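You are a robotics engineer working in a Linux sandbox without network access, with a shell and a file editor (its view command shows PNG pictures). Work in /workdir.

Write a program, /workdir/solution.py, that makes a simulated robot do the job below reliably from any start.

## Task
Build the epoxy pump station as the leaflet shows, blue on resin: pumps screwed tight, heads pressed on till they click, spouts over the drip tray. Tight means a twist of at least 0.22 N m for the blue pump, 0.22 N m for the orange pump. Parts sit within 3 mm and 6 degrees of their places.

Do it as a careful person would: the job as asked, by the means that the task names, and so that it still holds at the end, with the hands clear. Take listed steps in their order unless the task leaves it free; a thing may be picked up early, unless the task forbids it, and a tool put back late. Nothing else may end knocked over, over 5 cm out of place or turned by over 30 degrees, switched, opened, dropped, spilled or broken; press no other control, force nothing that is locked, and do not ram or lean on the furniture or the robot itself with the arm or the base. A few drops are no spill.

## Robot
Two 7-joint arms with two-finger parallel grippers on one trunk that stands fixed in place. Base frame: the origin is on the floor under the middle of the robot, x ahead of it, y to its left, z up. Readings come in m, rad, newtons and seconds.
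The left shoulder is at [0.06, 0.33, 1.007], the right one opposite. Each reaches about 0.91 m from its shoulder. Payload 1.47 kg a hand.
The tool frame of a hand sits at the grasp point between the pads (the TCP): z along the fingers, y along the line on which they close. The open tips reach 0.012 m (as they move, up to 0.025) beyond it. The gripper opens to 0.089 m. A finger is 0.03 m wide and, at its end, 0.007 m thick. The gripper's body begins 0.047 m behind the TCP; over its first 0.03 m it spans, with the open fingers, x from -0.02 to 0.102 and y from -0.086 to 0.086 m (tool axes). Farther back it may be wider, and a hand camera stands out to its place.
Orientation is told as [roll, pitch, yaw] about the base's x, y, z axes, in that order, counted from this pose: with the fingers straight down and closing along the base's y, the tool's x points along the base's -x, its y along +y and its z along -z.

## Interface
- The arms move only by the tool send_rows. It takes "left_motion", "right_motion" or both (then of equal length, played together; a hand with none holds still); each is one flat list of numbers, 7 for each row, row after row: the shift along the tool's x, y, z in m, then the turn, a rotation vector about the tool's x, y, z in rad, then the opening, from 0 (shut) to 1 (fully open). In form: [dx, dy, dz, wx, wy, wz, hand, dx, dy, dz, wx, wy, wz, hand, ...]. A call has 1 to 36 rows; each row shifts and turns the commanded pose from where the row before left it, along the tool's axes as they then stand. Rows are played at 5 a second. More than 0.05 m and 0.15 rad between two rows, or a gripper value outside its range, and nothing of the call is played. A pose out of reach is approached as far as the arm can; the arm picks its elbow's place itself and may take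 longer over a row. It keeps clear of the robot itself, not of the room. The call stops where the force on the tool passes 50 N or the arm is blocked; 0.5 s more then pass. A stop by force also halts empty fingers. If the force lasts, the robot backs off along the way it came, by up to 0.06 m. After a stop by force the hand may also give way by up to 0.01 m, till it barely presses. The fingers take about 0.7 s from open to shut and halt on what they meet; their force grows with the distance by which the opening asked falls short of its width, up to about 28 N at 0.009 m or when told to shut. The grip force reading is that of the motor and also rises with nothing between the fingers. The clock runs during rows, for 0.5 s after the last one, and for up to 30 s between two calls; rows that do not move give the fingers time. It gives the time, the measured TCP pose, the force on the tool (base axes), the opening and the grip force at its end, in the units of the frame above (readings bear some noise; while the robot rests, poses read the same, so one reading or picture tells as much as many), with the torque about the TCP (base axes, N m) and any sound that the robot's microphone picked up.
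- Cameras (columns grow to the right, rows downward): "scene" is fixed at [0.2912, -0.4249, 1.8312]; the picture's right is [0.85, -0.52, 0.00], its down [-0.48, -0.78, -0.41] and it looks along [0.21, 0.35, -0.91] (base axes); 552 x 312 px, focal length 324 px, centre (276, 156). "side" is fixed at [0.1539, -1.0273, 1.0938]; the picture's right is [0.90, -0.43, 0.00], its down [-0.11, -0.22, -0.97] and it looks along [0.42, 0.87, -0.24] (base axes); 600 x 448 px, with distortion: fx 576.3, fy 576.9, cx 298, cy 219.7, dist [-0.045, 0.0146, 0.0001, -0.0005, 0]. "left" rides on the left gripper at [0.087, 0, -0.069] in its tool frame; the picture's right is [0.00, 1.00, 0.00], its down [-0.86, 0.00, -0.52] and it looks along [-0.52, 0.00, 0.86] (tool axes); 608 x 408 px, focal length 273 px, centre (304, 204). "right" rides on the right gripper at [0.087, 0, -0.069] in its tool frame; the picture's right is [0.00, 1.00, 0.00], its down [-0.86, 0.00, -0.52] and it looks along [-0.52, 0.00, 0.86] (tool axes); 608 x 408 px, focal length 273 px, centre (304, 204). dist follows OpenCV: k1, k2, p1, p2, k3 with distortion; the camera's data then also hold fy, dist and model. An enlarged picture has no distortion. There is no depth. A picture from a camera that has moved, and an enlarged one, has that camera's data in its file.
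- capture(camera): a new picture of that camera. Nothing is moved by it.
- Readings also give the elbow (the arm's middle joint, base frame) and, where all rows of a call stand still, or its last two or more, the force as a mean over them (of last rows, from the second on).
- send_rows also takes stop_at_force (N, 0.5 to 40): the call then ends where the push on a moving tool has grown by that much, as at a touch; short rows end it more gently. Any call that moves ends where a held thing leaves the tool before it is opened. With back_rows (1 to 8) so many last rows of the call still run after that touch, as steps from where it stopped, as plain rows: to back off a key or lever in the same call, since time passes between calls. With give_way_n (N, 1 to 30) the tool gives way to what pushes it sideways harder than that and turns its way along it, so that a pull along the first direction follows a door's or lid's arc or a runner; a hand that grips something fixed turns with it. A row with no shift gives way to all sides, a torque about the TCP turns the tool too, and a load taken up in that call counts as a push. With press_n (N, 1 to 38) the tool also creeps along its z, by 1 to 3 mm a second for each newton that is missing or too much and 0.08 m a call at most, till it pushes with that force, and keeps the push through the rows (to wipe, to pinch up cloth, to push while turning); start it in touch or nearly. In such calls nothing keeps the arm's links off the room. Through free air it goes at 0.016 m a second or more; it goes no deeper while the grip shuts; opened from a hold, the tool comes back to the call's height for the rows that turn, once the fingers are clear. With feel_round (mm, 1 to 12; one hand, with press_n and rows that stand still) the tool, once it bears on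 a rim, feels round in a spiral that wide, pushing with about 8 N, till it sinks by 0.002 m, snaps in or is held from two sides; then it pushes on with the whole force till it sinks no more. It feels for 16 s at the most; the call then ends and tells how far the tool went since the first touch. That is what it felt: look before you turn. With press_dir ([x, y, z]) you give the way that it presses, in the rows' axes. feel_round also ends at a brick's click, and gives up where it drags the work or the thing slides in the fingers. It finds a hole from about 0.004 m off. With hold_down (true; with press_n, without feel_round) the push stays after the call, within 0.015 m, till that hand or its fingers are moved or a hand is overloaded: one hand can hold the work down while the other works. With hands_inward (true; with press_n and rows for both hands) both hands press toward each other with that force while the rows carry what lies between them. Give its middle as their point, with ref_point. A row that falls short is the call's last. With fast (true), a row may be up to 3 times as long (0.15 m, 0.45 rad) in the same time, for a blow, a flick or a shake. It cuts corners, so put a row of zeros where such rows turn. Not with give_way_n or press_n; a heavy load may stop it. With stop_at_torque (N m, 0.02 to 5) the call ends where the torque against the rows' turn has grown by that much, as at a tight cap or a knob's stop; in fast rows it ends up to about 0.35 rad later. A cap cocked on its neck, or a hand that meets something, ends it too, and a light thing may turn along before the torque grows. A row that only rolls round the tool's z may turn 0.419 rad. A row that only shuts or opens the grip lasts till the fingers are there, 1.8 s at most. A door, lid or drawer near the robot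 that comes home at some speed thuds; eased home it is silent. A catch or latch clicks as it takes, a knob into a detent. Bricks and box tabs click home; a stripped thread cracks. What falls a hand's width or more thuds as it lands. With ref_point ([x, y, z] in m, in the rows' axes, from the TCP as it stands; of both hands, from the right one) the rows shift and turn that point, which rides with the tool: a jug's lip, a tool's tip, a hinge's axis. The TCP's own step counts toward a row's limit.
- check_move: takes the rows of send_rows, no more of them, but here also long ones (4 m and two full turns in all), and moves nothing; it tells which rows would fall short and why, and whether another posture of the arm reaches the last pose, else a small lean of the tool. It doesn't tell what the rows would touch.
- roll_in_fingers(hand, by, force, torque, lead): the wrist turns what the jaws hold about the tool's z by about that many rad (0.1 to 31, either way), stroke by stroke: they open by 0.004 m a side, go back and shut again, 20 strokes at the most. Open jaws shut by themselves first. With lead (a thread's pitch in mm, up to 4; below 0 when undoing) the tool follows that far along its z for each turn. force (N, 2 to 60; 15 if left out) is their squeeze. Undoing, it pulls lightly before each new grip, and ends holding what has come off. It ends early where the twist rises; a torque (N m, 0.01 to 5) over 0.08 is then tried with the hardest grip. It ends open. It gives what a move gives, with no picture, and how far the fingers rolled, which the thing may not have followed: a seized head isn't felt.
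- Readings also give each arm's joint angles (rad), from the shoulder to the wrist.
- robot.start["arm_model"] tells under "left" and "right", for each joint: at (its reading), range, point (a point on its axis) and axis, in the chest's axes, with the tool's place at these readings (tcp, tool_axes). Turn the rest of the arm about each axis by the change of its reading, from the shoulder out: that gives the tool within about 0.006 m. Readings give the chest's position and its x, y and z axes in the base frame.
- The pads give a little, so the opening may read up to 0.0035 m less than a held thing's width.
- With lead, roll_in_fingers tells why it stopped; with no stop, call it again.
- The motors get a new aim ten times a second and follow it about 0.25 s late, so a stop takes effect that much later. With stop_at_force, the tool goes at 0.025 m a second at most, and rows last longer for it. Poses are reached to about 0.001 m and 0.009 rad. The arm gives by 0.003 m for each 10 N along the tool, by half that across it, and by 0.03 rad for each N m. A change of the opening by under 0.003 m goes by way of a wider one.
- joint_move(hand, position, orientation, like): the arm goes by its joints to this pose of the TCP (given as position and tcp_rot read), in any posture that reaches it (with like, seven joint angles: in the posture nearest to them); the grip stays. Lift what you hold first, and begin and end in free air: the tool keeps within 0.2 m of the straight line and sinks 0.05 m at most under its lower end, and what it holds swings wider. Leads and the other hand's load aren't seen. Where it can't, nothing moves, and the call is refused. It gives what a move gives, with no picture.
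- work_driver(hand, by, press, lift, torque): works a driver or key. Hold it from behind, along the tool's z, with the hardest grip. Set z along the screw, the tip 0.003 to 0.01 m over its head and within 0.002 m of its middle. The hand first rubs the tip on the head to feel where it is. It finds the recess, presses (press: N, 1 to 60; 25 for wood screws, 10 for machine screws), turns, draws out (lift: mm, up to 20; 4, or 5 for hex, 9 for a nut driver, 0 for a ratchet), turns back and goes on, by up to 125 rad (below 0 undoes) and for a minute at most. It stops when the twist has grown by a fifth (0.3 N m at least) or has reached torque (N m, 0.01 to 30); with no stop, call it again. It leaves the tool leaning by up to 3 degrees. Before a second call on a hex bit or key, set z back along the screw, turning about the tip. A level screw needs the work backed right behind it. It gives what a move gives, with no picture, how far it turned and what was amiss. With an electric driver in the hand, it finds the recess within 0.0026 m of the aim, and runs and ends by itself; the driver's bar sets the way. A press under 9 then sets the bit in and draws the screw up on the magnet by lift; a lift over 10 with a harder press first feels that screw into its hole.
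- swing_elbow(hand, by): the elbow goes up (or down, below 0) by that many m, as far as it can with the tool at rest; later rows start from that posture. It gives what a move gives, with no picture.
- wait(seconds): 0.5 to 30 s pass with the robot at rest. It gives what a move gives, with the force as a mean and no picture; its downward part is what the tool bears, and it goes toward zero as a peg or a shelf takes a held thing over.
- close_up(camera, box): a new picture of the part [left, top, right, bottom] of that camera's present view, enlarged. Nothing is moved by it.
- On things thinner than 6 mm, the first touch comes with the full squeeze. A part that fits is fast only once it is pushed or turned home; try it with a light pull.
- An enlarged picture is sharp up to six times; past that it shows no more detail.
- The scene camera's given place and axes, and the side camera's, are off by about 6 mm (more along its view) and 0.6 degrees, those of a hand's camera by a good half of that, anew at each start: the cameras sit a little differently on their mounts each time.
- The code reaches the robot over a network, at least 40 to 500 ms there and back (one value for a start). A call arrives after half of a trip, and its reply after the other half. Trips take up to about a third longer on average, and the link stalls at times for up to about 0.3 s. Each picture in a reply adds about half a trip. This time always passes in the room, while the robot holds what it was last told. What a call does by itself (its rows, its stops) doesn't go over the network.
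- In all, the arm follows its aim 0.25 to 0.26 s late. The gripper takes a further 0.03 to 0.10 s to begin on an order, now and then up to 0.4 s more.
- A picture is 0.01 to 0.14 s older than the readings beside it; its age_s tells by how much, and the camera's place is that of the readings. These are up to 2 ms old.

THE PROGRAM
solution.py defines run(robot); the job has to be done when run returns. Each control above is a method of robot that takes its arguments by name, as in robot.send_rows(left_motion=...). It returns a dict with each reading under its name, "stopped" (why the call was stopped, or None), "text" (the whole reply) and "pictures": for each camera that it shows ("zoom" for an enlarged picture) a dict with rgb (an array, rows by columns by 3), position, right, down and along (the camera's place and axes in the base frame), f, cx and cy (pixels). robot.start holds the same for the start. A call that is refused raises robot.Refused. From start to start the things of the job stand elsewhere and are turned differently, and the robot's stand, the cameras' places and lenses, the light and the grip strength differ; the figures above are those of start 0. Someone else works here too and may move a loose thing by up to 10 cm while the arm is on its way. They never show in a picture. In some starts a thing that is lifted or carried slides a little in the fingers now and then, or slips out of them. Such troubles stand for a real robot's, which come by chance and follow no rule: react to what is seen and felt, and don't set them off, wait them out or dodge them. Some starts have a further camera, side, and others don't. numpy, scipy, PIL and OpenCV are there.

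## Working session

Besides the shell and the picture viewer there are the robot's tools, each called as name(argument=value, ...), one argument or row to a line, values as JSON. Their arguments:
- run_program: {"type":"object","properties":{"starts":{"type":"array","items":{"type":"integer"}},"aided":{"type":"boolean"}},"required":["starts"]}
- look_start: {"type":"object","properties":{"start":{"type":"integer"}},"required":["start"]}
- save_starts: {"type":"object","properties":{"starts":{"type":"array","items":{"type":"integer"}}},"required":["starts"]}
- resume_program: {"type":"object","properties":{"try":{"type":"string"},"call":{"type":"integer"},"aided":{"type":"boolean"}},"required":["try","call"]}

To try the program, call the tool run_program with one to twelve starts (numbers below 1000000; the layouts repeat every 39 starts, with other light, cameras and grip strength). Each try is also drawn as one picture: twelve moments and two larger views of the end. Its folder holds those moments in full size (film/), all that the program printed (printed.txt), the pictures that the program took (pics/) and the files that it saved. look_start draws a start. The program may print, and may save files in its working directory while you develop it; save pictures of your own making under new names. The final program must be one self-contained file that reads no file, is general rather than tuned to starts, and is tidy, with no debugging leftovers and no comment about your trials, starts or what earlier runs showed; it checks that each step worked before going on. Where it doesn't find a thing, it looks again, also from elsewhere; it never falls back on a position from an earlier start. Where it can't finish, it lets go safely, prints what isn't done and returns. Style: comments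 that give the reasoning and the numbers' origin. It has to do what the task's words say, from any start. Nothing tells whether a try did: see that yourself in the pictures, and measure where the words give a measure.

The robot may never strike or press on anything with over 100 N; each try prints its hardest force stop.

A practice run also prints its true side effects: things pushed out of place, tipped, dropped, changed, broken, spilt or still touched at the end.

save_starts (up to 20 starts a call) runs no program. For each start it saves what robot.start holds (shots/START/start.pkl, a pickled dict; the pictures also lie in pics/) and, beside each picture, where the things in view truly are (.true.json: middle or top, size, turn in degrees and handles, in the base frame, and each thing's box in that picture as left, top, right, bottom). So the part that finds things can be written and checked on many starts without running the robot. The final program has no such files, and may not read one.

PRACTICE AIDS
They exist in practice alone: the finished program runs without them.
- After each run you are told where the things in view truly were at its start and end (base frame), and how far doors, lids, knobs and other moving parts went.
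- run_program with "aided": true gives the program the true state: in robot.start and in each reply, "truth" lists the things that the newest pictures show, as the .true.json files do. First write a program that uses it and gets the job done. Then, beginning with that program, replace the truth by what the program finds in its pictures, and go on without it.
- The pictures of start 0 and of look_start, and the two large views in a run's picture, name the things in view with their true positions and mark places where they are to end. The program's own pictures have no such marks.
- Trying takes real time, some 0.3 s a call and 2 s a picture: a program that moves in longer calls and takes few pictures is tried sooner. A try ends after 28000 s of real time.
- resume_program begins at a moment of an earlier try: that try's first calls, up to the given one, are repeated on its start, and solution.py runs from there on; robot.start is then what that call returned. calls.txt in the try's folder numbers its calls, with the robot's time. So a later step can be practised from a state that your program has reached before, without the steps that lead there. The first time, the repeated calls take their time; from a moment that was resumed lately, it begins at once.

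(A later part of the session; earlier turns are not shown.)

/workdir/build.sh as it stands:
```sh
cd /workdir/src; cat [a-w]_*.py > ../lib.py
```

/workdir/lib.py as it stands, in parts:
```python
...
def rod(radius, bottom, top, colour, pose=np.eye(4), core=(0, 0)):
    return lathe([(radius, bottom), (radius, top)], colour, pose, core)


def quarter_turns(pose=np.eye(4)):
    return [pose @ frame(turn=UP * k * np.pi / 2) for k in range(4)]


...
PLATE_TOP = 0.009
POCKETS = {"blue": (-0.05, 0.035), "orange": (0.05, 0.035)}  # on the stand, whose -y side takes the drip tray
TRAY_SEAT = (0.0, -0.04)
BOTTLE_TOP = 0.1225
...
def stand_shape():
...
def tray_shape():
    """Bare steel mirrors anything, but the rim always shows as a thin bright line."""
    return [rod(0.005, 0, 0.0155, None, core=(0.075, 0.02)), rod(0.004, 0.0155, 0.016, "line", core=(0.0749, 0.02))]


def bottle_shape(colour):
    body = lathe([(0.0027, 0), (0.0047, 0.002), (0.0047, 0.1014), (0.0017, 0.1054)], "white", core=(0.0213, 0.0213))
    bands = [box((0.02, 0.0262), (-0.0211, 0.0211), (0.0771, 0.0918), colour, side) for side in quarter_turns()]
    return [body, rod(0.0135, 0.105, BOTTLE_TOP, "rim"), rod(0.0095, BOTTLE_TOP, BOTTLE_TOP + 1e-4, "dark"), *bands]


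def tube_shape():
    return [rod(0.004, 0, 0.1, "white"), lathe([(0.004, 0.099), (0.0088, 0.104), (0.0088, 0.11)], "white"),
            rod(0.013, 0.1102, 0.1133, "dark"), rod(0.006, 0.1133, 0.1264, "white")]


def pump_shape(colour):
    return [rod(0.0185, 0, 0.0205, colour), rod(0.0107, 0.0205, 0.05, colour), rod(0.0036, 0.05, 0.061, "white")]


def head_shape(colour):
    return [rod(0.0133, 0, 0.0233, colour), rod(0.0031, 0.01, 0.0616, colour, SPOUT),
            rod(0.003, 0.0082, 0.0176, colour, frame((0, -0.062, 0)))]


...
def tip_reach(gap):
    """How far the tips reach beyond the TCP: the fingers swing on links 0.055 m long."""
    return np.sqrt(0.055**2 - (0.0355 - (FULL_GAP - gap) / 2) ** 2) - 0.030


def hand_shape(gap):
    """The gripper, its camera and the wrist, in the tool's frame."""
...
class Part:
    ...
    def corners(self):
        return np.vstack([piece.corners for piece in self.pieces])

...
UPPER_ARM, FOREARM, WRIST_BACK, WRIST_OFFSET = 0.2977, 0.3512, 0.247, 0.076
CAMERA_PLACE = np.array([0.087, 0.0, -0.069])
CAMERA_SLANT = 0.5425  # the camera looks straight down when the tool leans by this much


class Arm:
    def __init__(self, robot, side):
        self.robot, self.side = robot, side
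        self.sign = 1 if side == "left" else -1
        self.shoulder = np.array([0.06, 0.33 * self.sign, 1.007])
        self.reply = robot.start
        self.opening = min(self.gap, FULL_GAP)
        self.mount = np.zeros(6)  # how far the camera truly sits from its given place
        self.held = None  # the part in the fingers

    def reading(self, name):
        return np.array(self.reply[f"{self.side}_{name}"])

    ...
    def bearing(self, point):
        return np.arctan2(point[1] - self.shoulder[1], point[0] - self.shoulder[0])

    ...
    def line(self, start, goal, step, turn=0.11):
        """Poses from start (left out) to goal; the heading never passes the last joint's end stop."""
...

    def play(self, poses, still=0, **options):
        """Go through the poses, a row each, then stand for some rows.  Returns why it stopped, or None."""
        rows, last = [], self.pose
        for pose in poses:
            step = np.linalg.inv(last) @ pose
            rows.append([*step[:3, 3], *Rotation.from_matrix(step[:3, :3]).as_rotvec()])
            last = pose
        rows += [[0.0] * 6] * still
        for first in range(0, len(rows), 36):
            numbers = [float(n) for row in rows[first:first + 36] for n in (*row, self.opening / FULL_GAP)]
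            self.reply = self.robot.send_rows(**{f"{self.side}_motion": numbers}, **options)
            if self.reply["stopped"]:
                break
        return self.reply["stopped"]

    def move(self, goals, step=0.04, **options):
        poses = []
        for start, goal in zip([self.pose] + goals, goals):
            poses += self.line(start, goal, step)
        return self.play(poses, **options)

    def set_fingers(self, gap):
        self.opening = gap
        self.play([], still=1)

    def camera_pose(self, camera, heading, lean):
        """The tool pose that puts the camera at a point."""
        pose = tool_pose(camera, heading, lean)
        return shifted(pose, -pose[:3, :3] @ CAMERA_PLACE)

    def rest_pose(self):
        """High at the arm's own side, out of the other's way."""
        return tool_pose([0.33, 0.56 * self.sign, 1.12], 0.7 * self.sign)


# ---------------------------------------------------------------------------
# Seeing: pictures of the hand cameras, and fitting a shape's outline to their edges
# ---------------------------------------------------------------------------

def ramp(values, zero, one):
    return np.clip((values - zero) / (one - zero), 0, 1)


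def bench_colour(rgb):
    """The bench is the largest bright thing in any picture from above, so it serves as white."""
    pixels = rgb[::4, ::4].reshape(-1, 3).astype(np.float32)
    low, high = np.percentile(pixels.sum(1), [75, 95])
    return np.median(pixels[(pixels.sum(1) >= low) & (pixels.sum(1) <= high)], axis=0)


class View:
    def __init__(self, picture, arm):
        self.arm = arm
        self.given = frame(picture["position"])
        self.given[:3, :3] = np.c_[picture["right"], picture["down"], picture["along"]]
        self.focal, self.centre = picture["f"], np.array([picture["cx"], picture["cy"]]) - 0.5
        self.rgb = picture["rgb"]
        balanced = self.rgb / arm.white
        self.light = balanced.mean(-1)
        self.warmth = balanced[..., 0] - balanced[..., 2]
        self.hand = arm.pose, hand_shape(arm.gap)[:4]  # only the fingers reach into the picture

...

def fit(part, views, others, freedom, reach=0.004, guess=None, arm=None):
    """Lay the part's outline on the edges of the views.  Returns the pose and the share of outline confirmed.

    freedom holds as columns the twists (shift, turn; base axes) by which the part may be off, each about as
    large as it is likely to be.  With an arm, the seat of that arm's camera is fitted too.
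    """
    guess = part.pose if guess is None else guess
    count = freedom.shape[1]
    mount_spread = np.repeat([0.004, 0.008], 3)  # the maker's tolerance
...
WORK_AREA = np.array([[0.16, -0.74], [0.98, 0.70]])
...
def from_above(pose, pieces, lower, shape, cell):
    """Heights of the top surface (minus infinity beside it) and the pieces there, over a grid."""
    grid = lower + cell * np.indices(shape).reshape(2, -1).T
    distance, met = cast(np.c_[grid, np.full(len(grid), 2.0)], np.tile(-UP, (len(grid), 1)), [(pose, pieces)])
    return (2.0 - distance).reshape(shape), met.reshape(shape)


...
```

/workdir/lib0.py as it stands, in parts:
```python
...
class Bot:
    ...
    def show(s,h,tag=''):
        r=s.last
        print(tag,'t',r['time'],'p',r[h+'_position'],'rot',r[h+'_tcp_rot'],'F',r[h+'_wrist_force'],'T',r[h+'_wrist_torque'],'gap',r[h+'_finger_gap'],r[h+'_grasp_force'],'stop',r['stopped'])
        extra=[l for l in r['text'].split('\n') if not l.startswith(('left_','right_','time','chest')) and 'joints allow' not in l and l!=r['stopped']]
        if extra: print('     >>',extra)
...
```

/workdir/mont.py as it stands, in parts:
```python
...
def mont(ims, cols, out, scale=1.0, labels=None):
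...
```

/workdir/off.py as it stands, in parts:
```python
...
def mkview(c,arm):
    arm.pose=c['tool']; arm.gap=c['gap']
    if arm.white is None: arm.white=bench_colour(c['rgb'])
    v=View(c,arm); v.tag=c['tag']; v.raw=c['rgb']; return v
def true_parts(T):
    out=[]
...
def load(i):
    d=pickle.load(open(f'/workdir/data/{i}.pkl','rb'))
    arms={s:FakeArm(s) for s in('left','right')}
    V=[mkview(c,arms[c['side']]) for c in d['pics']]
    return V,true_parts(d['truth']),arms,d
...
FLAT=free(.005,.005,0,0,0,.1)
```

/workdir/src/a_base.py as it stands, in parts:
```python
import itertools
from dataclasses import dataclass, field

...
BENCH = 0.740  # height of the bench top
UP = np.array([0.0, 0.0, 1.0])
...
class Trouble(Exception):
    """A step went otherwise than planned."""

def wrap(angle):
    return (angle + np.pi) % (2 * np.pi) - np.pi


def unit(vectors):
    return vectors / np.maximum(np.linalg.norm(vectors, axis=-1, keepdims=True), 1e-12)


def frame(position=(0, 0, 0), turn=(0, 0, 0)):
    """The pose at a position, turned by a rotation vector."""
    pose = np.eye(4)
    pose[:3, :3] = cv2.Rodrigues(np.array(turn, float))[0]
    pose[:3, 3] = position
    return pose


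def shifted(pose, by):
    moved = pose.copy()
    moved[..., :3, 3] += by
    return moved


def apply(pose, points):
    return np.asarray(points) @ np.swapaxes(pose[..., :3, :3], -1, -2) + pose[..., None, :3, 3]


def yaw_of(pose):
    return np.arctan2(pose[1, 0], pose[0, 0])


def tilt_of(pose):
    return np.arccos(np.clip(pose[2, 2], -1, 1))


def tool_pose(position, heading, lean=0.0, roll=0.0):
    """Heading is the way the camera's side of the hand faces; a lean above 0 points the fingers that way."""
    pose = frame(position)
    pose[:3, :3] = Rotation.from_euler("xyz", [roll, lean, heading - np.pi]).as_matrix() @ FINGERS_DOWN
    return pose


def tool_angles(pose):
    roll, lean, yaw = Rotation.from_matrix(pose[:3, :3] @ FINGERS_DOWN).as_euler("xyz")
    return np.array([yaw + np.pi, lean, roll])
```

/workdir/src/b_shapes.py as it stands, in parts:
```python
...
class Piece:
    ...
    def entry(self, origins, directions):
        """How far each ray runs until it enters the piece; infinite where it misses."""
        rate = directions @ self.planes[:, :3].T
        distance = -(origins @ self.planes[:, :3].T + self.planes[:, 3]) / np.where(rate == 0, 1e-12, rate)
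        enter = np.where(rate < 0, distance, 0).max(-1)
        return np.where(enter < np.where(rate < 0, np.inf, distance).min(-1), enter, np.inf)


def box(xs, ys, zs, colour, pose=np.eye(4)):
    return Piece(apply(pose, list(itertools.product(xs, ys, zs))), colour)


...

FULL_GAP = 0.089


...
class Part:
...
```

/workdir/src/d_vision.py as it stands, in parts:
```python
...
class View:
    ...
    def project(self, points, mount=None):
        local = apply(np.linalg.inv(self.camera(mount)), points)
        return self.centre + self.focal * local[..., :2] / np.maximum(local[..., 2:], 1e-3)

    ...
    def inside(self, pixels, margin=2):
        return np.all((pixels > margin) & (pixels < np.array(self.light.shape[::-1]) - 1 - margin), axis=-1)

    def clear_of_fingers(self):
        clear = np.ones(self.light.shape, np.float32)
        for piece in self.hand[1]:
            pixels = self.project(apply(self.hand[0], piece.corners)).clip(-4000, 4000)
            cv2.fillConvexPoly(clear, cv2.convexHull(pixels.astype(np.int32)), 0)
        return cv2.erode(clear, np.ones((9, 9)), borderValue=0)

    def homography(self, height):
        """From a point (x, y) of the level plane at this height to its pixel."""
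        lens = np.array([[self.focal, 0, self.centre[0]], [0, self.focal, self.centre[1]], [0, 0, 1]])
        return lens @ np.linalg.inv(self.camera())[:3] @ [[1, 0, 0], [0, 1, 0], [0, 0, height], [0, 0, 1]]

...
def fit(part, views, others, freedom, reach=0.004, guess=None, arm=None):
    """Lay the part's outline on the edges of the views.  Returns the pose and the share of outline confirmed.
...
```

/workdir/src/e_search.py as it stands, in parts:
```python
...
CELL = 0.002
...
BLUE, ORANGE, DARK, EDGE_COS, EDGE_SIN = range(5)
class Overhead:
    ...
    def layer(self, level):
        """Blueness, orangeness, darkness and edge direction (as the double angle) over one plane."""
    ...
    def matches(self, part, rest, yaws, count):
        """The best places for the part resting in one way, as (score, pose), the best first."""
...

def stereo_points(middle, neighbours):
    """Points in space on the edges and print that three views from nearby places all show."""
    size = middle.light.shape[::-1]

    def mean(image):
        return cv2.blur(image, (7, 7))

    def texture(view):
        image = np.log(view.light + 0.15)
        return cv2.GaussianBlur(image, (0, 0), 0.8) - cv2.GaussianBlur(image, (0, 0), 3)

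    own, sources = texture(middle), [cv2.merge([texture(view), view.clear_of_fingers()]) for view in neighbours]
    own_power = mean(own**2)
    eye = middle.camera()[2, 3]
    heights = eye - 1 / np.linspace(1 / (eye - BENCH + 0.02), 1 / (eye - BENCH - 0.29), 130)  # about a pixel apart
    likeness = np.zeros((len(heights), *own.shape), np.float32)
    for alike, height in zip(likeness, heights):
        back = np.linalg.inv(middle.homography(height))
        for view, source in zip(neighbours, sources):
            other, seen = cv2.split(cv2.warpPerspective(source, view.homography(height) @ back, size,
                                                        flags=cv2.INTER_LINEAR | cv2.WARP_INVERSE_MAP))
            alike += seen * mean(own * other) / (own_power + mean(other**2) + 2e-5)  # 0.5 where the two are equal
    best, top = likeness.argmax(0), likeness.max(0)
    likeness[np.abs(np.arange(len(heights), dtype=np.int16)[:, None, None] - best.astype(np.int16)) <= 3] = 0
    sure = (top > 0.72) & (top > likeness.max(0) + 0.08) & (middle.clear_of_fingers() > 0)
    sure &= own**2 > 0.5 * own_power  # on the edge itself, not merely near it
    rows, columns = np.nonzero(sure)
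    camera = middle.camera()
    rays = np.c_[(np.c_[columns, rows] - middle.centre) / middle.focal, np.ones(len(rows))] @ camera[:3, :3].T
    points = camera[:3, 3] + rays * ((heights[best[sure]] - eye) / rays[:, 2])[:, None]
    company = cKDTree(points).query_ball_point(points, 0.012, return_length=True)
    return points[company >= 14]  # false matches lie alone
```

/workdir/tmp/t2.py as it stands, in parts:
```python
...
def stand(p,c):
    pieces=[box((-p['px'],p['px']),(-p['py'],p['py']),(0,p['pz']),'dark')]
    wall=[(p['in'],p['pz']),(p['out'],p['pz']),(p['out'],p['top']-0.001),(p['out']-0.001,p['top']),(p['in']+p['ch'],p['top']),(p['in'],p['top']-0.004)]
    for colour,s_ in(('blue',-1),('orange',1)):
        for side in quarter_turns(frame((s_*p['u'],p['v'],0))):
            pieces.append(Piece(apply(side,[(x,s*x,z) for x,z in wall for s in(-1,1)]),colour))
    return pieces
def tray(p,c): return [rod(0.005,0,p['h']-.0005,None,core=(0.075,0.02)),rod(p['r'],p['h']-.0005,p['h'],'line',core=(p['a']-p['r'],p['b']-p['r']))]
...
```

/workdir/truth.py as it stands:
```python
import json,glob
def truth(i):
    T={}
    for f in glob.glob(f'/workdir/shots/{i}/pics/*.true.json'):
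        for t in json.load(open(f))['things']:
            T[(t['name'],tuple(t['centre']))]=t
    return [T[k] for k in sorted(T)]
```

View /workdir/tmp/m.png

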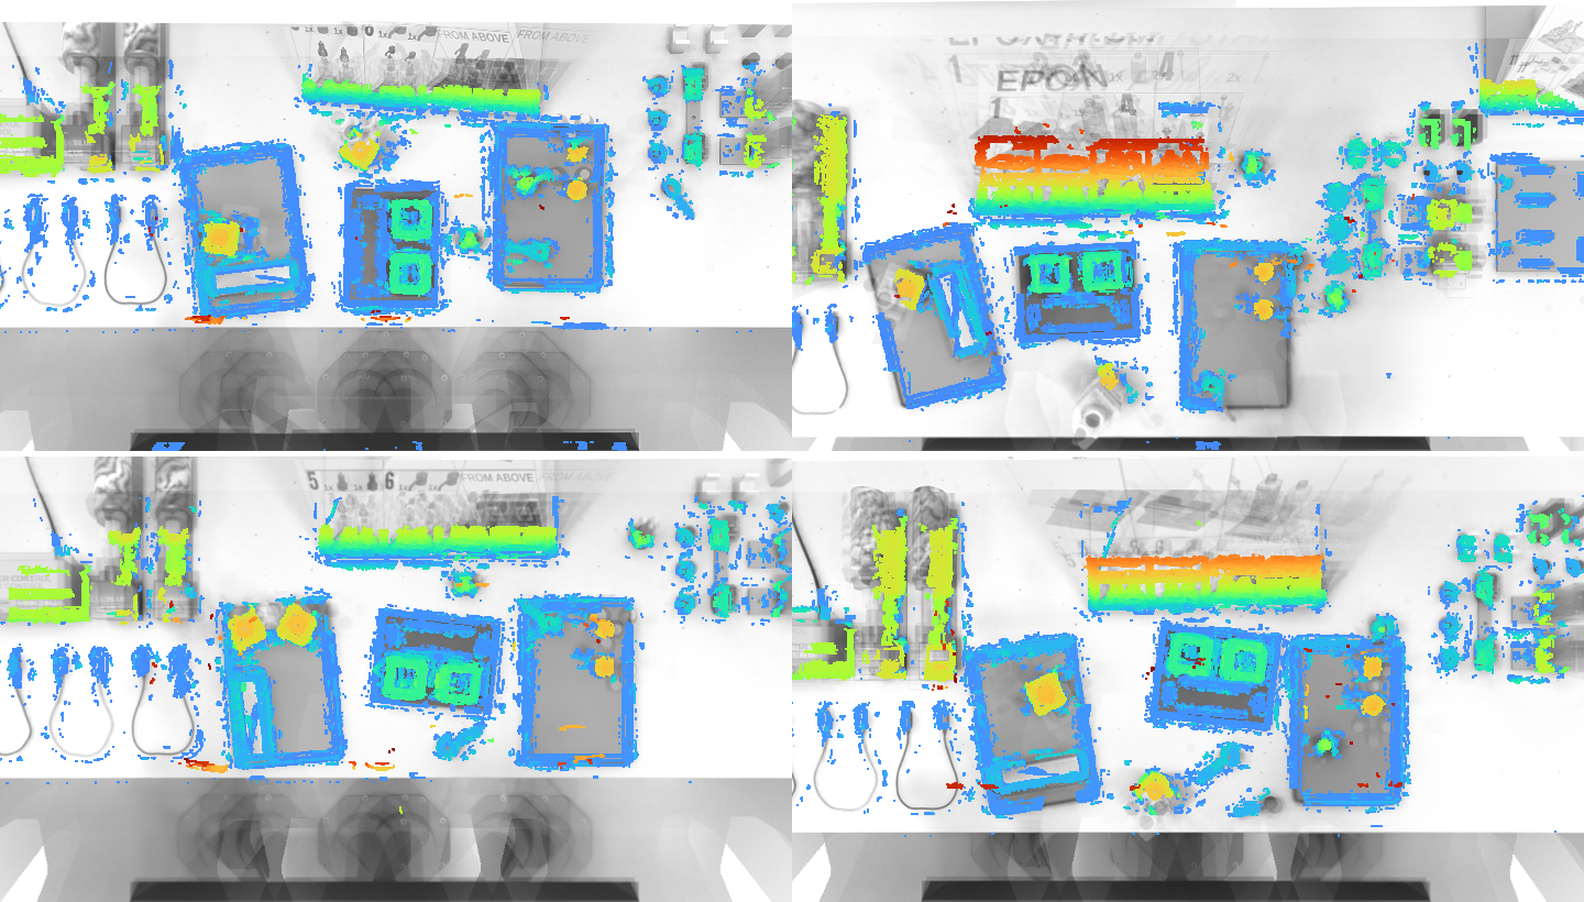

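```bash
cd /workdir/src; python3 - <<'EOF'
s=open('e_search.py').read()
a=s.index("def stereo_points")
s=s[:a]+'''def stereo_points(middle, neighbours):
    """Points in space on the edges and print that three views from nearby places all show."""
    def mean(image):
        return cv2.blur(image, (5, 5))

    def texture(view):  # at half size, which is fine enough for keeping clear of things
        image = cv2.pyrDown(np.log(view.light + 0.15))
        return image - cv2.GaussianBlur(image, (0, 0), 1.5)

    own, half = texture(middle), np.diag([0.5, 0.5, 1])
    sources = [cv2.merge([texture(view), view.clear_of_fingers()[::2, ::2]]) for view in neighbours]
    own_power = mean(own**2)
    camera = middle.camera()
    eye = camera[2, 3]
    heights = eye - 1 / np.linspace(1 / (eye - BENCH + 0.02), 1 / (eye - BENCH - 0.29), 200)  # a third of a pixel apart
    likeness = np.zeros((len(heights), *own.shape), np.float32)
    for alike, height in zip(likeness, heights):
        back = np.linalg.inv(half @ middle.homography(height))
        for view, source in zip(neighbours, sources):
            other, seen = cv2.split(cv2.warpPerspective(source, half @ view.homography(height) @ back, own.shape[::-1],
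                                                        flags=cv2.INTER_LINEAR | cv2.WARP_INVERSE_MAP))
            alike += seen * mean(own * other) / (own_power + mean(other**2) + 2e-5)  # 0.5 where the two are equal
    best, top = likeness.argmax(0), likeness.max(0)
    likeness[np.abs(np.arange(len(heights))[:, None, None] - best) <= 5] = 0
    sure = (top > 0.72) & (top > likeness.max(0) + 0.08)
    sure &= (middle.busy()[::2, ::2] > 0.03) & (middle.clear_of_fingers()[::2, ::2] > 0)
    rows, columns = np.nonzero(sure)
    rays = np.c_[(2 * np.c_[columns, rows] - middle.centre) / middle.focal, np.ones(len(rows))] @ camera[:3, :3].T
    return camera[:3, 3] + rays * ((heights[best[sure]] - eye) / rays[:, 2])[:, None]


def relief_points(stations):
    """What stands on the bench, as points.  Each station is three views."""
    points = np.vstack([stereo_points(middle, (first, last)) for first, middle, last in stations])
    points = points[points[:, 2] > BENCH + 0.008]
    # A false match hangs in the air, where other views see plain bench through it, and mostly lies alone.
    seen, confirmed = 0, 0
    for view in itertools.chain(*stations):
        pixels = view.project(points)
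        place = tuple(np.where(view.inside(pixels)[:, None], pixels, 0).round().astype(int).T[::-1])
        visible = view.clear_of_fingers()[place]
        seen += visible
        confirmed += visible * (cv2.dilate(view.busy(), np.ones((3, 3)))[place] > 0.015)
    points = points[confirmed >= 0.85 * seen]
    return points[cKDTree(points).query_ball_point(points, 0.012, return_length=True) >= 8]


def leaflet_pose(points):
    """The leaflet's sloping face is too high and too far to be seen whole, so it is laid through what is seen."""
    points = points[(points[:, 2] > BENCH + 0.025) & (np.abs(points[:, 1]) < 0.5)]
    best = []
    for yaw in np.radians(np.arange(-30, 30, 0.5)):
        local = points @ frame(turn=UP * yaw)[:3, :3]
        feet = local[:, 0] - LEAFLET_SLANT * (local[:, 2] - BENCH)
        counts, edges = np.histogram(feet, np.arange(0.3, 1.2, 0.002))
        foot = edges[np.argmax(np.convolve(counts, np.ones(3), "same"))] + 0.001
        across = local[np.abs(feet - foot) < 0.003, 1]
        best.append((len(across), yaw, foot, across))
    count, yaw, foot, across = max(best, key=lambda entry: entry[0])
    if count < 200:
        return None
    starts = np.sort(across)
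    first = np.argmax(np.searchsorted(starts, starts + 0.42) - np.arange(count))
    middle = np.percentile(across[(across >= starts[first]) & (across <= starts[first] + 0.42)], [1, 99]).mean()
    return frame(turn=UP * yaw) @ frame((foot, middle, BENCH))
'''
open('e_search.py','w').write(s)
s=open('d_vision.py').read()
s=s.replace('''    def homography(self''','''    def busy(self):
        """How fast the light changes at each pixel."""
        image = np.log(self.light + 0.15)
        return np.hypot(cv2.Sobel(image, -1, 1, 0), cv2.Sobel(image, -1, 0, 1)) / 8

    def homography(self''')
open('d_vision.py','w').write(s)
s=open('b_shapes.py').read()
s=s.replace('''FULL_GAP = 0.089
''','''def big_tray_shape():
    """The two grey trays on which the parts are laid out."""
    rims = [box((-0.095, 0.095), (s * 0.141, s * 0.145), (0, 0.013), "dark") for s in (-1, 1)]
    rims += [box((s * 0.091, s * 0.095), (-0.145, 0.145), (0, 0.013), "dark") for s in (-1, 1)]
    return [box((-0.095, 0.095), (-0.145, 0.145), (0, 0.004), "dark"), *rims]


LEAFLET_SLANT = 0.53  # how far it leans back for each m of height


def leaflet_shape():
    """A wedge, with the origin in the middle of its front edge."""
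    side = [(0, 0), (0.265 * LEAFLET_SLANT, 0.265), (0.2, 0)]
    return [Piece([(x, y, z) for x, z in side for y in (-0.22, 0.22)], None)]


FULL_GAP = 0.089
''')
open('b_shapes.py','w').write(s)
EOF
cd ..; sh build.sh; cat > tmp/t4.py <<'EOF'
import sys; sys.path.insert(0,'/workdir')
from off import *
from truth import truth
M=pickle.load(open('data/mounts.pkl','rb'))
ims=[]
for i in map(int,sys.argv[2:]):
    V,P,arms,d=load(i); S=[v for v in V if v.tag[0]=='survey']; t0=time.time()
    for a in arms.values(): a.mount=M[i,a.side][0]
    pts=relief_points([S[k:k+3] for k in range(0,18,3)]); L=leaflet_pose(pts); t1=time.time()-t0
    pickle.dump(pts,open(f'data/pts{i}.pkl','wb'))
    l=apply(np.linalg.inv(L),pts); m=(abs(l[:,0]-LEAFLET_SLANT*l[:,2])<0.01)&(abs(l[:,1])<.2)&(l[:,2]>.02)
    tl=[t for t in truth(i) if t['name']=='pump station leaflet']
    O=Overhead(S); bt=Part('big tray','',big_tray_shape()); mm=O.matches(bt,frame((0,0,BENCH)),np.radians(np.arange(0,180,2)),3); s=''
    for sc,T in mm:
        T,q=fit(bt,S,P,FLAT,0.006,T); tt=[t for t in truth(i) if t['name'] in('pump tray','bottle tray')]
        t=min(tt,key=lambda t:np.linalg.norm(t['centre'][:2]-T[:2,3])); s+=f' {sc:.2f} q{q:.2f} e{(t["centre"][:2]-T[:2,3])*1000} {np.degrees(wrap(2*(yaw_of(T)-np.radians(t["yaw"])))/2):.1f}'
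    print(i,len(pts),round(t1),'slope',np.polyfit(l[m,2],l[m,0],1).round(3),tl and apply(np.linalg.inv(L),[tl[0]['centre']])*1000,s)
    H=np.full(O.shape,-1.0); ij=np.round((pts[:,:2]-O.corner)/CELL).astype(int); ok=(ij>=0).all(1)&(ij<O.shape).all(1)
    np.maximum.at(H,tuple(ij[ok].T),pts[ok,2]-BENCH); H=ndimage.maximum_filter(H,2)
    im=cv2.applyColorMap((np.sqrt(H.clip(0,.3)/.3)*255).astype(np.uint8),cv2.COLORMAP_TURBO)[...,::-1].copy()
    bg=(255-O.layer(0)[DARK]/1.5*255).clip(0,255).astype(np.uint8)
    im[H<0.006]=bg[H<0.006][:,None]
    ims.append(im[::-1,::-1])
mont(ims,2,sys.argv[1],1.0)
EOF
export OMP_NUM_THREADS=1; (python3 tmp/t4.py tmp/a.png 0 6 > tmp/o1 &  python3 tmp/t4.py tmp/b.png 11 2 > tmp/o2; wait); cat tmp/o1 tmp/o2; python3 mont.py tmp/m.png 1 1 tmp/a.png tmp/b.png
```

```text
0 17748 11 slope [ 0.54 -0.  ] []  0.50 q0.57 e[-45.3  553.45] -7.2 0.46 q0.54 e[1.8  1.19] 0.1 0.39 q0.39 e[-12.26 281.76] -7.7
6 24657 10 slope [ 0.57 -0.01] [[ 94.     1.47 133.  ]]  0.47 q0.56 e[-0.2  -0.54] 1.2 0.41 q0.16 e[ -79.34 -255.98] -87.2 0.40 q0.52 e[-0.61  0.86] 0.1
11 19689 11 slope [ 0.54 -0.  ] []  0.55 q0.53 e[-0.27 -0.77] -0.2 0.40 q0.10 e[-22.07 247.82] 78.7 0.39 q0.10 e[ -17.47 -229.59] 83.7
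2 25781 10 slope [ 0.58 -0.01] [[ 94.96  -1.04 133.  ]]  0.51 q0.47 e[ -9.65 569.54] -9.1 0.45 q0.59 e[-0.21  0.6 ] 0.4 0.39 q0.21 e[-68.84 370.27] 74.7
```

View /workdir/tmp/m.png

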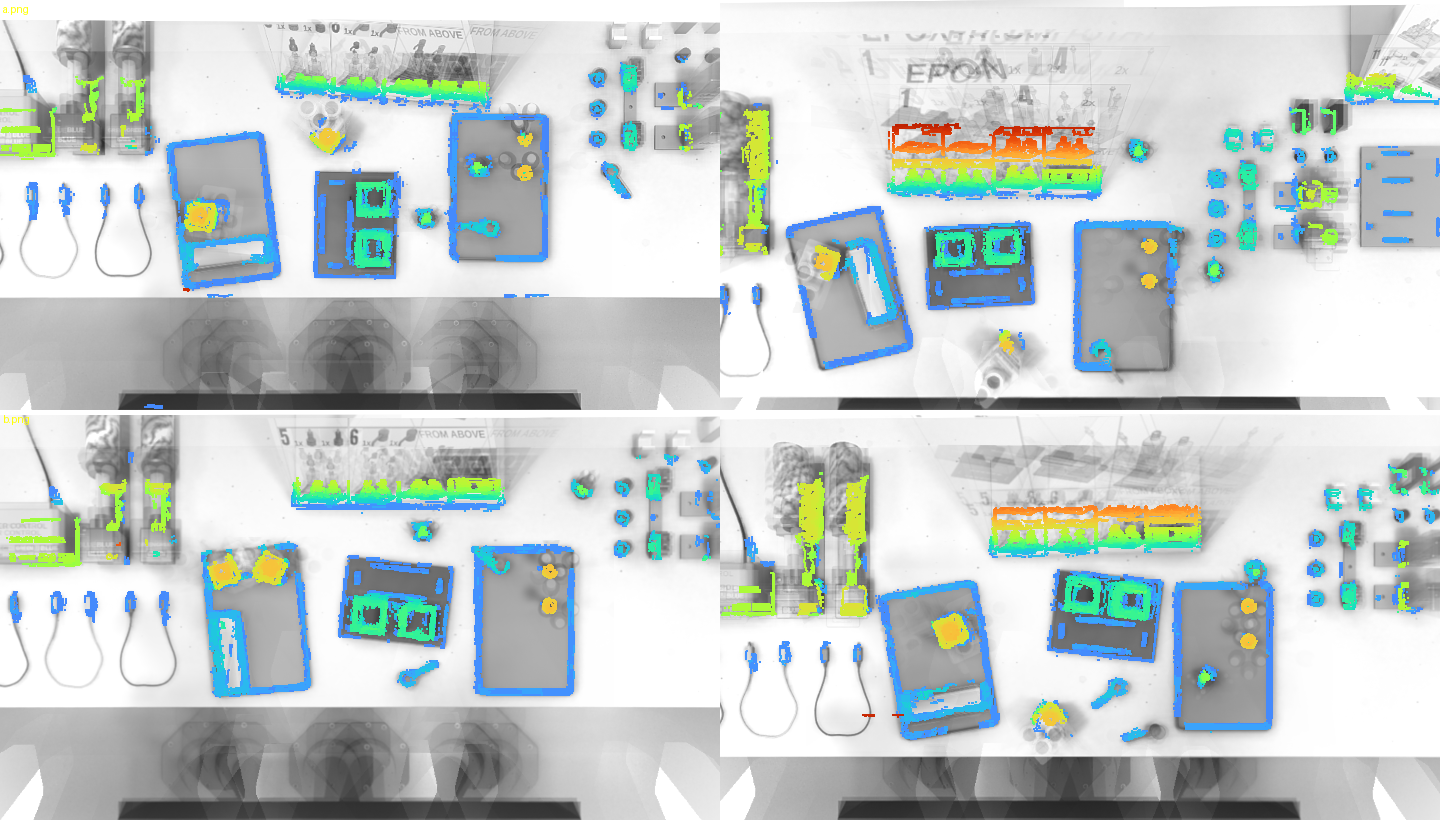

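```bash
cd /workdir/src; python3 - <<'EOF'
s=open('a_base.py').read()
s=s.replace("import itertools\nfrom dataclasses import dataclass, field","import functools\nimport itertools\nfrom dataclasses import dataclass")
open('a_base.py','w').write(s)
s=open('b_shapes.py').read()
s=s.replace("LEAFLET_SLANT = 0.53","LEAFLET_SLANT = 0.577")
open('b_shapes.py','w').write(s)
s=open('c_arm.py').read()
s=s[:s.index("    def play(self")]+'''    def play(self, poses, still=0, **options):
        """Go through the poses, a row each, then stand for some rows.  Returns why it stopped, or None."""
        rows, last = [], self.pose
        for pose in poses:
            step = np.linalg.inv(last) @ pose
            rows.append([*step[:3, 3], *turn_of(step)])
            last = pose
        rows += [[0.0] * 6] * still
        for first in range(0, len(rows), 36):
            numbers = [float(n) for row in rows[first:first + 36] for n in (*row, self.opening / FULL_GAP)]
            self.reply = self.robot.send_rows(**{f"{self.side}_motion": numbers}, **options)
            if self.held and self.gap < self.held_gap - 0.006:
                part, self.held = self.held, None
                raise Missing(part, "left the fingers")
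            if self.held:
                self.held.pose = self.pose @ self.hold
            if self.reply["stopped"]:
                break
        return self.reply["stopped"]

    def move(self, goal, step=0.02):
        """A straight move through free air."""
        stopped = self.play(self.line(self.pose, goal, step), still=1)
        if stopped:
            raise Trouble(f"the {self.side} arm was stopped: {stopped}")

    def settle(self, goal):
        """A move ends about 1 mm off; small steps take most of that out."""
        for _ in range(4):
            error = np.linalg.inv(self.pose) @ goal
            if np.linalg.norm(error[:3, 3]) < 0.0005 and np.linalg.norm(turn_of(error)) < 0.006:
                break
            self.move(goal, 0.01)

    def feel_down(self, depth, force=4.0, gently=0.008):
        """Go straight down until something bears that force, the last stretch at 10 mm/s.  True at a touch."""
        start, quick = self.pose, max(depth - gently, 0)
        depths = np.r_[np.arange(quick, 0, -0.005)[::-1], np.arange(depth, quick, -0.002)[::-1]]
        return bool(self.play([shifted(start, -UP * down) for down in depths], stop_at_force=force))

    def set_fingers(self, gap):
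        self.opening = gap
        self.play([], still=1)

    def camera_pose(self, camera, heading, lean):
        """The tool pose that puts the camera at a point."""
        pose = tool_pose(camera, heading, lean)
        return shifted(pose, -pose[:3, :3] @ CAMERA[:3, 3])

    def pixels(self, poses, points):
        """Where points lie in the picture with the tool at these poses."""
        local = apply(np.linalg.inv(poses @ CAMERA), points)
        return (self.lens["cx"], self.lens["cy"]) + self.lens["f"] * local[..., :2] / np.maximum(local[..., 2:], 0.01)

    def look(self, points=None):
        """A picture; with points, enlarged to just hold them."""
        if points is not None:
            size, pixels = np.array(self.lens["rgb"].shape[1::-1]), self.pixels(self.pose, points)
            half = size / 2 * np.clip(((np.ptp(pixels, axis=0) + 50) / size).max(), 1 / 4, 1)
            middle = np.clip((pixels.min(0) + pixels.max(0)) / 2, half, size - half)
            if half[0] < 0.45 * size[0]:
                area = [int(n) for n in np.r_[middle - half, middle + half]]
                return View(self.robot.close_up(camera=self.side, box=area)["pictures"]["zoom"], self)
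        return View(self.robot.capture(camera=self.side)["pictures"][self.side], self)

    def rest_pose(self):
        """High at the arm's own side, out of the other's way."""
        return tool_pose([0.33, 0.56 * self.sign, 1.12], 0.7 * self.sign)
'''
s=s.replace('''CAMERA_PLACE = np.array([0.087, 0.0, -0.069])
CAMERA_SLANT = 0.5425  # the camera looks straight down when the tool leans by this much
''','''CAMERA_SLANT = 0.5425  # the camera looks straight down when the tool leans by this much
CAMERA = frame((0.087, 0, -0.069), (0, -CAMERA_SLANT, 0)) @ frame(turn=UP * np.pi / 2)  # in the tool's frame
''').replace('''        self.held = None  # the part in the fingers
''','''        self.lens = robot.start["pictures"][side]
        self.white = None  # the bench's colour in this camera
        self.held, self.hold, self.held_gap = None, None, 0  # the part in the fingers, and its pose in the tool's frame
''')
open('c_arm.py','w').write(s)
s=open('a_base.py').read()
s=s.replace('''def wrap(angle)''','''class Missing(Trouble):
    """A part is not where it was taken to be."""

    def __init__(self, part, what):
        super().__init__(f"the {part} {what}")
        self.part = part


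def wrap(angle)''').replace('''def yaw_of(''','''def turn_of(pose):
    return Rotation.from_matrix(pose[:3, :3]).as_rotvec()


def yaw_of(''')
open('a_base.py','w').write(s)
s=open('d_vision.py').read()
s=s.replace('''        balanced = self.rgb / arm.white''','''        if arm.white is None:
            arm.white = bench_colour(self.rgb)
        balanced = self.rgb / arm.white''')
s=s.replace('''def fit(part''','''def loose(*spreads, axes=np.eye(4)):
    """Freedom to shift along and turn about the given axes, by about so much each."""
    return (np.kron(np.eye(2), axes[:3, :3]) * spreads)[:, np.array(spreads) > 0]


def fit(part''')
open('d_vision.py','w').write(s)
EOF
cat > f_plan.py <<'EOF'


# ---------------------------------------------------------------------------
# Planning: all things stand on the bench and the hand comes from above, so a map of heights
# tells whether a pose is clear, and every pose straight above a clear one is clear too.
# ---------------------------------------------------------------------------

MAP_CORNER, MAP_SHAPE = np.array([0.0, -0.9]), (580, 900)


def skin(pieces, spacing):
    """Points spread over the surface of the pieces."""
    points = []
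    for piece in pieces:
        for triangle in piece.corners[ConvexHull(piece.corners).simplices]:
            n = int(np.linalg.norm(triangle - np.roll(triangle, 1, 0), axis=1).max() / spacing) + 1
            points.append(np.array([(i, j, n - i - j) for i in range(n + 1) for j in range(n + 1 - i)]) @ triangle / n)
    points = np.vstack([piece.corners for piece in pieces] + points)
    return points[np.unique((points / spacing).round(), axis=0, return_index=True)[1]]


@functools.lru_cache
def hand_skin(gap):
    pieces = hand_shape(gap)
    return np.vstack([skin(pieces[:2], 0.004), skin(pieces[2:], 0.012)])


def map_cells(points):
    cells = np.clip(((points[..., :2] - MAP_CORNER) / CELL).round().astype(int), 0, np.array(MAP_SHAPE) - 1)
    return cells[..., 0], cells[..., 1]


def disc(radius):
    offsets = CELL * np.arange(-round(radius / CELL), round(radius / CELL) + 1)
    return (np.hypot(offsets, offsets[:, None]) <= radius + 0.0009).astype(np.uint8)


class Terrain:
    def __init__(self, base=None, parts=()):
        self.heights = np.full(MAP_SHAPE, BENCH, np.float32) if base is None else base.heights.copy()
        self.grown = {}
        for part in parts:
            rows, columns = map_cells(apply(part.pose, part.corners))
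            patch = self.heights[rows.min():rows.max() + 1, columns.min():columns.max() + 1]
            lower = MAP_CORNER + CELL * np.array([rows.min(), columns.min()])
            patch[:] = np.maximum(patch, from_above(part.pose, part.pieces, lower, patch.shape, CELL)[0])

    def around(self, margin):
        """The greatest height within the margin of each cell."""
        if margin not in self.grown:
            self.grown[margin] = cv2.dilate(self.heights, disc(margin))
        return self.grown[margin]

    def headroom(self, poses, points, margins):
        """For each margin to the sides, how far the points could sink from each pose."""
        placed = apply(poses.astype(np.float32), points.astype(np.float32))
        cells = map_cells(placed)
        return [(placed[..., 2] - self.around(margin)[cells]).min(-1) for margin in margins]


@dataclass
class Handling:
    width: float  # between the pads
    opening: float  # on the way to it
    tips: tuple  # heights over the part's foot for the lowest corner of the fingers, the best first
    inset: float  # how far up the pads the part's axis should cross their middle
    symmetry: int  # turns about its axis that leave it the same
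    entry: float  # how far above its seat it begins to engage
    rests: tuple  # turns by which it may come to lie after a fall


ON_ITS_SIDE = (0, np.pi / 2, 0)
HANDLING = {
    # Deep grips: a part that slides a little in them is not lost.
    "tray": Handling(0.050, 0.064, (0.005, 0.009), 0.0, 2, 0.004, ()),
    "bottle": Handling(0.052, 0.072, (0.062, 0.072, 0.085), 0.018, 4, 0.034, (ON_ITS_SIDE,)),
    "tube": Handling(0.012, 0.030, (0.1145,), 0.008, 24, 0.110, ((0, 1.489, 0),)),  # lies on flange and tip
    "pump": Handling(0.037, 0.052, (0.004, 0.009, 0.013), 0.006, 24, 0.021, (ON_ITS_SIDE,)),
    "head": Handling(0.027, 0.042, (0.003, 0.009, 0.014), 0.006, 1, 0.011, ((0, np.pi, 0), ON_ITS_SIDE, (0, -np.pi / 2, 0))),
}


def likenesses(part, pose):
    """The poses in which the part is in the same place."""
    count = HANDLING[part.kind].symmetry
    return np.array([pose @ frame(turn=UP * 2 * np.pi * k / count) for k in range(count)])


def grasps(part):
    """Tool poses in the part's frame, and their costs.  Leaning about the closing line adds reach."""
    handling = HANDLING[part.kind]
    headings = [k * np.pi / 9 + side for k in range(-2, 3) for side in (-np.pi / 2, np.pi / 2)] if part.kind == "head" else [0]
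    offsets = (0, -0.025, 0.025) if part.kind == "tray" else (0,)
    leans = (0, 0.15, 0.3, 0.45, 0.6, 0.8, -0.2, -0.4, -0.6, -0.8)
    poses, costs = [], []
    for heading, offset, lean, tip in itertools.product(headings, offsets, leans, handling.tips):
        ahead = offset + handling.inset * np.sin(lean)
        pose = tool_pose([ahead * np.cos(heading), ahead * np.sin(heading), tip + 0.015 * abs(np.sin(lean))], heading, lean)
        pose = shifted(pose, -tip_reach(handling.width) * pose[:3, 2])
        points = apply(pose, hand_skin(handling.width + 0.006))
        if not any(((points @ piece.planes[:, :3].T + piece.planes[:, 3]).max(1) < 0.0008).any() for piece in part.pieces):
            poses.append(pose)
            costs.append(6 * lean**2 + 40 * abs(offset) + 150 * (tip - handling.tips[0]) + abs(np.sin(2 * heading)) / 2)
    return np.array(poses), np.array(costs)


def rate(arm, poses, gap, terrain, rise):
    """What it costs to work at these tool poses, coming from that far above; infinite where it can't be done."""
    flat = poses.reshape(-1, 4, 4)
    slack = np.minimum(arm.slack(flat), arm.slack(shifted(flat, UP * rise)))
    facing = np.sum(flat[:, :3, 0] * unit((flat[:, :3, 3] - arm.shoulder) * [1, 1, 0]), -1)
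    cost = np.where(slack > 0, ramp(slack, 0.04, 0) + 0.15 * (1 - facing), np.inf)
    for some in np.array_split(np.flatnonzero(slack > 0), len(flat) // 200 + 1):
        headrooms = terrain.headroom(flat[some], hand_skin(gap), (0.002, 0.006, 0.012, 0.024))
        for headroom, penalty in zip(headrooms, (np.inf, 1.5, 0.8, 0.3)):
            cost[some] += np.where(headroom < 0.001, penalty, 0)
    return cost.reshape(poses.shape[:-2])


def route(arm, goal, points, terrain, margin, step):
    """Poses that take these points of the tool to the goal over what is in the way, and no higher."""
    start = arm.pose
    straight = np.array([start] + arm.line(start, goal, 0.01, 0.05))
    share = np.linspace(0, 1, len(straight))
    inward = unit((arm.shoulder - straight[len(straight) // 2, :3, 3]) * [1, 1, 0])
    choices = []
    for bow in (0, 0.04, 0.08, 0.14, -0.05, -0.1):  # at the edge of the reach, only a bowed way may be open
        poses = shifted(straight, bow * np.sin(np.pi * share)[:, None] * inward)
        gone = np.r_[0, np.cumsum(np.linalg.norm(np.diff(poses[:, :2, 3], axis=0), axis=1) + 0.003)]
        close, wide = poses[:, 2, 3] - terrain.headroom(poses, points, (0.004, margin))
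        needed = np.where(np.minimum(gone, gone[-1] - gone) < margin, close + 0.008, wide + margin)
        needed = np.maximum(needed, min(start[2, 3], goal[2, 3]) if arm.held else poses[:, 2, 3])
        needed[[0, -1]] = start[2, 3], goal[2, 3]
        poses[:, 2, 3] = np.max(needed - np.maximum(np.abs(gone - gone[:, None]) - margin / 2, 0), axis=1)
        poses = np.array([start, *poses, goal])
        length = np.linalg.norm(np.diff(poses[:, :3, 3], axis=0), axis=1).sum()
        choices.append((length + 30 * np.maximum(-arm.slack(poses[2:]), 0).max(), poses))
    poses = min(choices, key=lambda choice: choice[0])[1]
    fine = [pose for one, other in zip(poses, poses[1:]) for pose in arm.line(one, other, step / 5, 0.025)]
    rows = [start]
    for pose, following in zip(fine, fine[1:]):
        change = np.linalg.inv(rows[-1]) @ following
        if np.linalg.norm(change[:3, 3]) > step or np.linalg.norm(turn_of(change)) > 0.13:
            rows.append(pose)
    return rows[1:] + [goal]
EOF
cat > g_cell.py <<'EOF'


# ---------------------------------------------------------------------------
# The work cell: what is where, and how to take a part and bring it somewhere
# ---------------------------------------------------------------------------

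# How far a part may be from where it was last seen, or from where it should be.
FLAT = loose(0.006, 0.006, 0, 0, 0, 0.08)
STANDING = loose(0.006, 0.006, 0.001, 0.004, 0.004, 0.08)
MOUNTED = loose(0.002, 0.002, 0.0005, 0.004, 0.004, 0.01)
ANY_WAY = loose(0.006, 0.006, 0.004, 0.06, 0.06, 0.08)
# The share of its outline that has to show before a part is believed.
CONVINCING = {"stand": 0.45, "tray": 0.35, "bottle": 0.35, "tube": 0.35, "pump": 0.45, "head": 0.45, "big tray": 0.42}
YAW_STEPS = {"stand": (360, 6), "tray": (180, 2.5), "bottle": (90, 6), "tube": (1, 1), "pump": (1, 1),
             "head": (360, 5), "big tray": (180, 2)}
SURVEY_HEIGHT = 1.16  # of the camera; the fingers then pass over the leaflet's top, at 1.005


class Cell:
    def __init__(self, robot):
        self.robot = robot
        self.arms = [Arm(robot, "left"), Arm(robot, "right")]
        self.busy = None  # the arm that is out over the bench
        self.stand = Part("stand", "", stand_shape())
        self.tray = Part("tray", "", tray_shape())
        self.bottles, self.tubes, self.pumps, self.heads = (
            {colour: Part(kind, "" if kind == "tube" else colour, shape(colour)) for colour in POCKETS}
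            for kind, shape in (("bottle", bottle_shape), ("tube", lambda _: tube_shape()),
                                ("pump", pump_shape), ("head", head_shape)))
        self.parts = [self.stand, self.tray, *self.bottles.values(), *self.tubes.values(),
                      *self.heads.values(), *self.pumps.values()]
        self.mounted = []  # the parts that ride on the stand
        self.fixed = Terrain()  # all else
        self.floor = np.zeros(MAP_SHAPE, bool)  # where a part may be set down

    def others(self, part=None):
        return [other for other in self.parts if other is not part and other.pose is not None]

    def terrain(self, without=None):
        return Terrain(self.fixed, self.others(without))

    # ----- moving -----

    def park(self, arm):
        """By the joints, which also undoes any odd posture."""
        pose = arm.rest_pose()
        if arm.pose[2, 3] < 1.06:
            self.travel(arm, pose)
        try:
            arm.reply = self.robot.joint_move(hand=arm.side, position=pose[:3, 3].tolist(),
                                              orientation=[0.0, 0.0, float(wrap(tool_angles(pose)[0] - np.pi))],
                                              like=[-0.7, -0.4, 0, 2.0, 0, 1.5, 0])
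        except self.robot.Refused:
            self.travel(arm, pose)

    def use(self, arm):
        if self.busy not in (None, arm):
            self.park(self.busy)
        self.busy = arm

    def travel(self, arm, goal):
        """Parts are carried slowly and low, so that one that slips has not far to fall."""
        points = hand_skin(round(arm.gap, 3))
        if arm.held:
            points = np.vstack([points, apply(arm.hold, skin(arm.held.pieces, 0.006))])
        margin, step = (0.016, 0.02) if arm.held else (0.03, 0.04)
        stopped = arm.play(route(arm, goal, points, self.terrain(arm.held), margin, step), still=1)
        if stopped:
            raise Trouble(f"the {arm.side} arm was stopped on its way: {stopped}")
        if np.linalg.norm(arm.pose[:3, 3] - goal[:3, 3]) > 0.012:
            raise Trouble(f"the {arm.side} arm fell short")

    # ----- finding -----

    def station(self, arm, x, y, lean):
        """Three views, not in one line, so that edges of any direction tell their height."""
        self.use(arm)
        if arm.opening < FULL_GAP:
            arm.set_fingers(FULL_GAP)
        views = []
        for dx, dy in ((-0.03, 0.06), (0.03, 0), (-0.03, -0.06)):
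            self.travel(arm, arm.camera_pose([x + dx, y + dy * arm.sign, SURVEY_HEIGHT], 0, lean))
            views.append(arm.look())
        return views

    def survey(self, shift=0.0):
        stations = []
        for arm in self.arms:
            last = (0.46, 0, 0.42) if arm.sign > 0 else (0.63, 0, 0.6)
            for x, y, lean in ((0.46, 0.40 * arm.sign, 0.42), (0.65, 0.36 * arm.sign, 0.6), last):
                stations.append(self.station(arm, x + shift / 2, y + shift, lean))
        return stations

    def viewpoint(self, arm, target, heading, pixel, heights):
        """A pose, about at that heading from the arm's own bearing, that shows the target near that pixel."""
        ray = np.r_[(np.array(pixel) - (arm.lens["cx"], arm.lens["cy"])) / arm.lens["f"], 1]
        poses, costs = [], []
        for turn, lean, height, back in itertools.product((0, -0.3, 0.3, -0.6, 0.6), np.arange(0, 0.8, 0.15), heights,
                                                          (0, 0.05, 0.1, 0.16, 0.24)):
            pose = tool_pose((0, 0, height), arm.bearing(target) + heading + turn, lean) @ CAMERA
            way = pose[:3, :3] @ ray
            pose[:2, 3] = target[:2] + way[:2] * (pose[2, 3] - target[2]) / min(way[2], -0.4)
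            poses.append(shifted(pose, back * unit((arm.shoulder - target) * [1, 1, 0])) @ np.linalg.inv(CAMERA))
            costs.append(abs(turn) + abs(lean - 0.35) + 6 * back + 4 * abs(height - heights[0]))
        poses = np.array(poses)
        u, v = arm.pixels(poses, target[None])[:, 0].T
        usable = (arm.slack(poses) > 0.005) & (poses[:, 1, 3] * arm.sign > -0.3) & (abs(u - 304) < 250) & (abs(v - 140) < 100)
        usable[usable] = self.terrain().headroom(poses[usable], hand_skin(FULL_GAP), [0.03])[0] > 0.02
        return poses[np.argmin(np.where(usable, costs, np.inf))] if usable.any() else None

    def calibrate(self, arm, views):
        """Find how the camera sits on its mount, from the stand seen from opposite sides and across the picture."""
        self.use(arm)
        views = [view for view in views if view.arm is arm]
        for heading, pixel in ((-1.7, (304, 170)), (0, (130, 130)), (0, (480, 130)), (1.7, (304, 170))):
            pose = self.viewpoint(arm, self.stand.middle, heading, pixel, [1.045])
            if pose is not None:
                self.travel(arm, pose)
                views.append(arm.look(apply(self.stand.pose, self.stand.corners)))
        for reach in (0.014, 0.006, 0.003):
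            pose, shown = fit(self.stand, views, [], FLAT, reach, arm=arm)
            self.stand.pose = pose
        if shown < CONVINCING["stand"]:
            raise Missing(self.stand, "does not show clearly")

    def candidates(self, part, overhead, turn=(0, 0, 0), count=5):
        """Places where the part may be, resting turned like that, as (merit, pose), the best first."""
        rest = frame(turn=turn)
        rest[2, 3] = BENCH + 0.002 - apply(rest, part.corners)[:, 2].min()
        span, step = (360, 5) if any(turn) else YAW_STEPS[part.kind]
        taken = Terrain(parts=self.others(part)).heights
        found = []
        for score, pose in overhead.matches(part, rest, np.radians(np.arange(0, span, step)), count):
            top = apply(pose, part.corners)[:, 2].max()
            if part.kind != "big tray" and taken[map_cells(pose[:3, 3])] > min(top - 0.012, BENCH + 0.02):
                continue
            nearest = sorted(overhead.views, key=lambda view: np.linalg.norm(view.given[:2, 3] - pose[:2, 3]))
            views = [view for view in nearest if view.inside(view.project(pose[None, :3, 3]))[0]][:6]
            pose, shown = fit(part, views, self.others(part), loose(0.004, 0.004, 0.002, 0.01, 0.01, 0.06), 0.005, pose)
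            if shown > 0.8 * CONVINCING[part.kind] and score > 0.28:
                found.append((score + shown, pose))
        return sorted(found, key=lambda entry: -entry[0])

    def label_colour(self, pose, views):
        """Which colour the bands show on a bottle in this pose."""
        bands = apply(pose, [side[:3, :3] @ (0.026, y, 0.084) for side in quarter_turns() for y in np.arange(-0.018, 0.02, 0.003)])
        warmth = 0
        for view in views:
            pixels = view.project(bands)
            facing = np.sum((bands - apply(pose, [UP * 0.084])) * unit(view.given[:3, 3] - bands), -1) > 0.012
            columns, rows = pixels[facing & view.inside(pixels)].round().astype(int).T
            warmth += np.clip(view.warmth[rows, columns], -0.2, 0.2).sum()
        return "orange" if warmth > 0 else "blue"

    def find(self, part, overhead, fallen=False):
        turns = [(0, 0, 0), *(HANDLING[part.kind].rests if fallen and part is not self.stand else ())]
        found = sorted((entry for turn in turns for entry in self.candidates(part, overhead, turn)), key=lambda entry: -entry[0])
        for _, pose in found:
            if part.kind != "bottle" or self.label_colour(pose, overhead.views) == part.colour:
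                part.pose = pose
                return True
        return False

    def map_clutter(self, stations, overhead):
        """Everything that is not a part of the job goes into the fixed terrain."""
        known = []
        for _, pose in self.candidates(Part("big tray", "", big_tray_shape()), overhead, count=8):
            if len(known) < 2 and all(np.linalg.norm(pose[:2, 3] - tray.pose[:2, 3]) > 0.18 for tray in known):
                known.append(Part("big tray", "", big_tray_shape(), frame((*pose[:2, 3], BENCH), UP * yaw_of(pose))))
        self.floor = Terrain(parts=known).heights > BENCH
        rows, columns = map_cells(overhead.corner)
        self.floor[rows:rows + overhead.shape[0], columns:columns + overhead.shape[1]] |= overhead.layer(0)[DARK] < 0.4
        known += [Part("socket", "", [rod(0.01, 0, 0.042, None)], frame((*tube.pose[:2, 3], BENCH)))
                  for tube in self.tubes.values() if tube.pose is not None]
        points = relief_points(stations)
        leaflet = leaflet_pose(points)
        if leaflet is not None:
            known.append(Part("leaflet", "", leaflet_shape(), leaflet))
        self.fixed = Terrain(parts=known)
        explained = Terrain(self.fixed, self.others()).around(0.014)[map_cells(points)]
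        # The few points above all clutter (0.12 m high) and off the leaflet are false matches.
        points = points[(points[:, 2] > explained + 0.012) & (points[:, 2] < BENCH + 0.15)]
        clutter = np.full(MAP_SHAPE, BENCH, np.float32)
        np.maximum.at(clutter, map_cells(points), points[:, 2] + 0.002)
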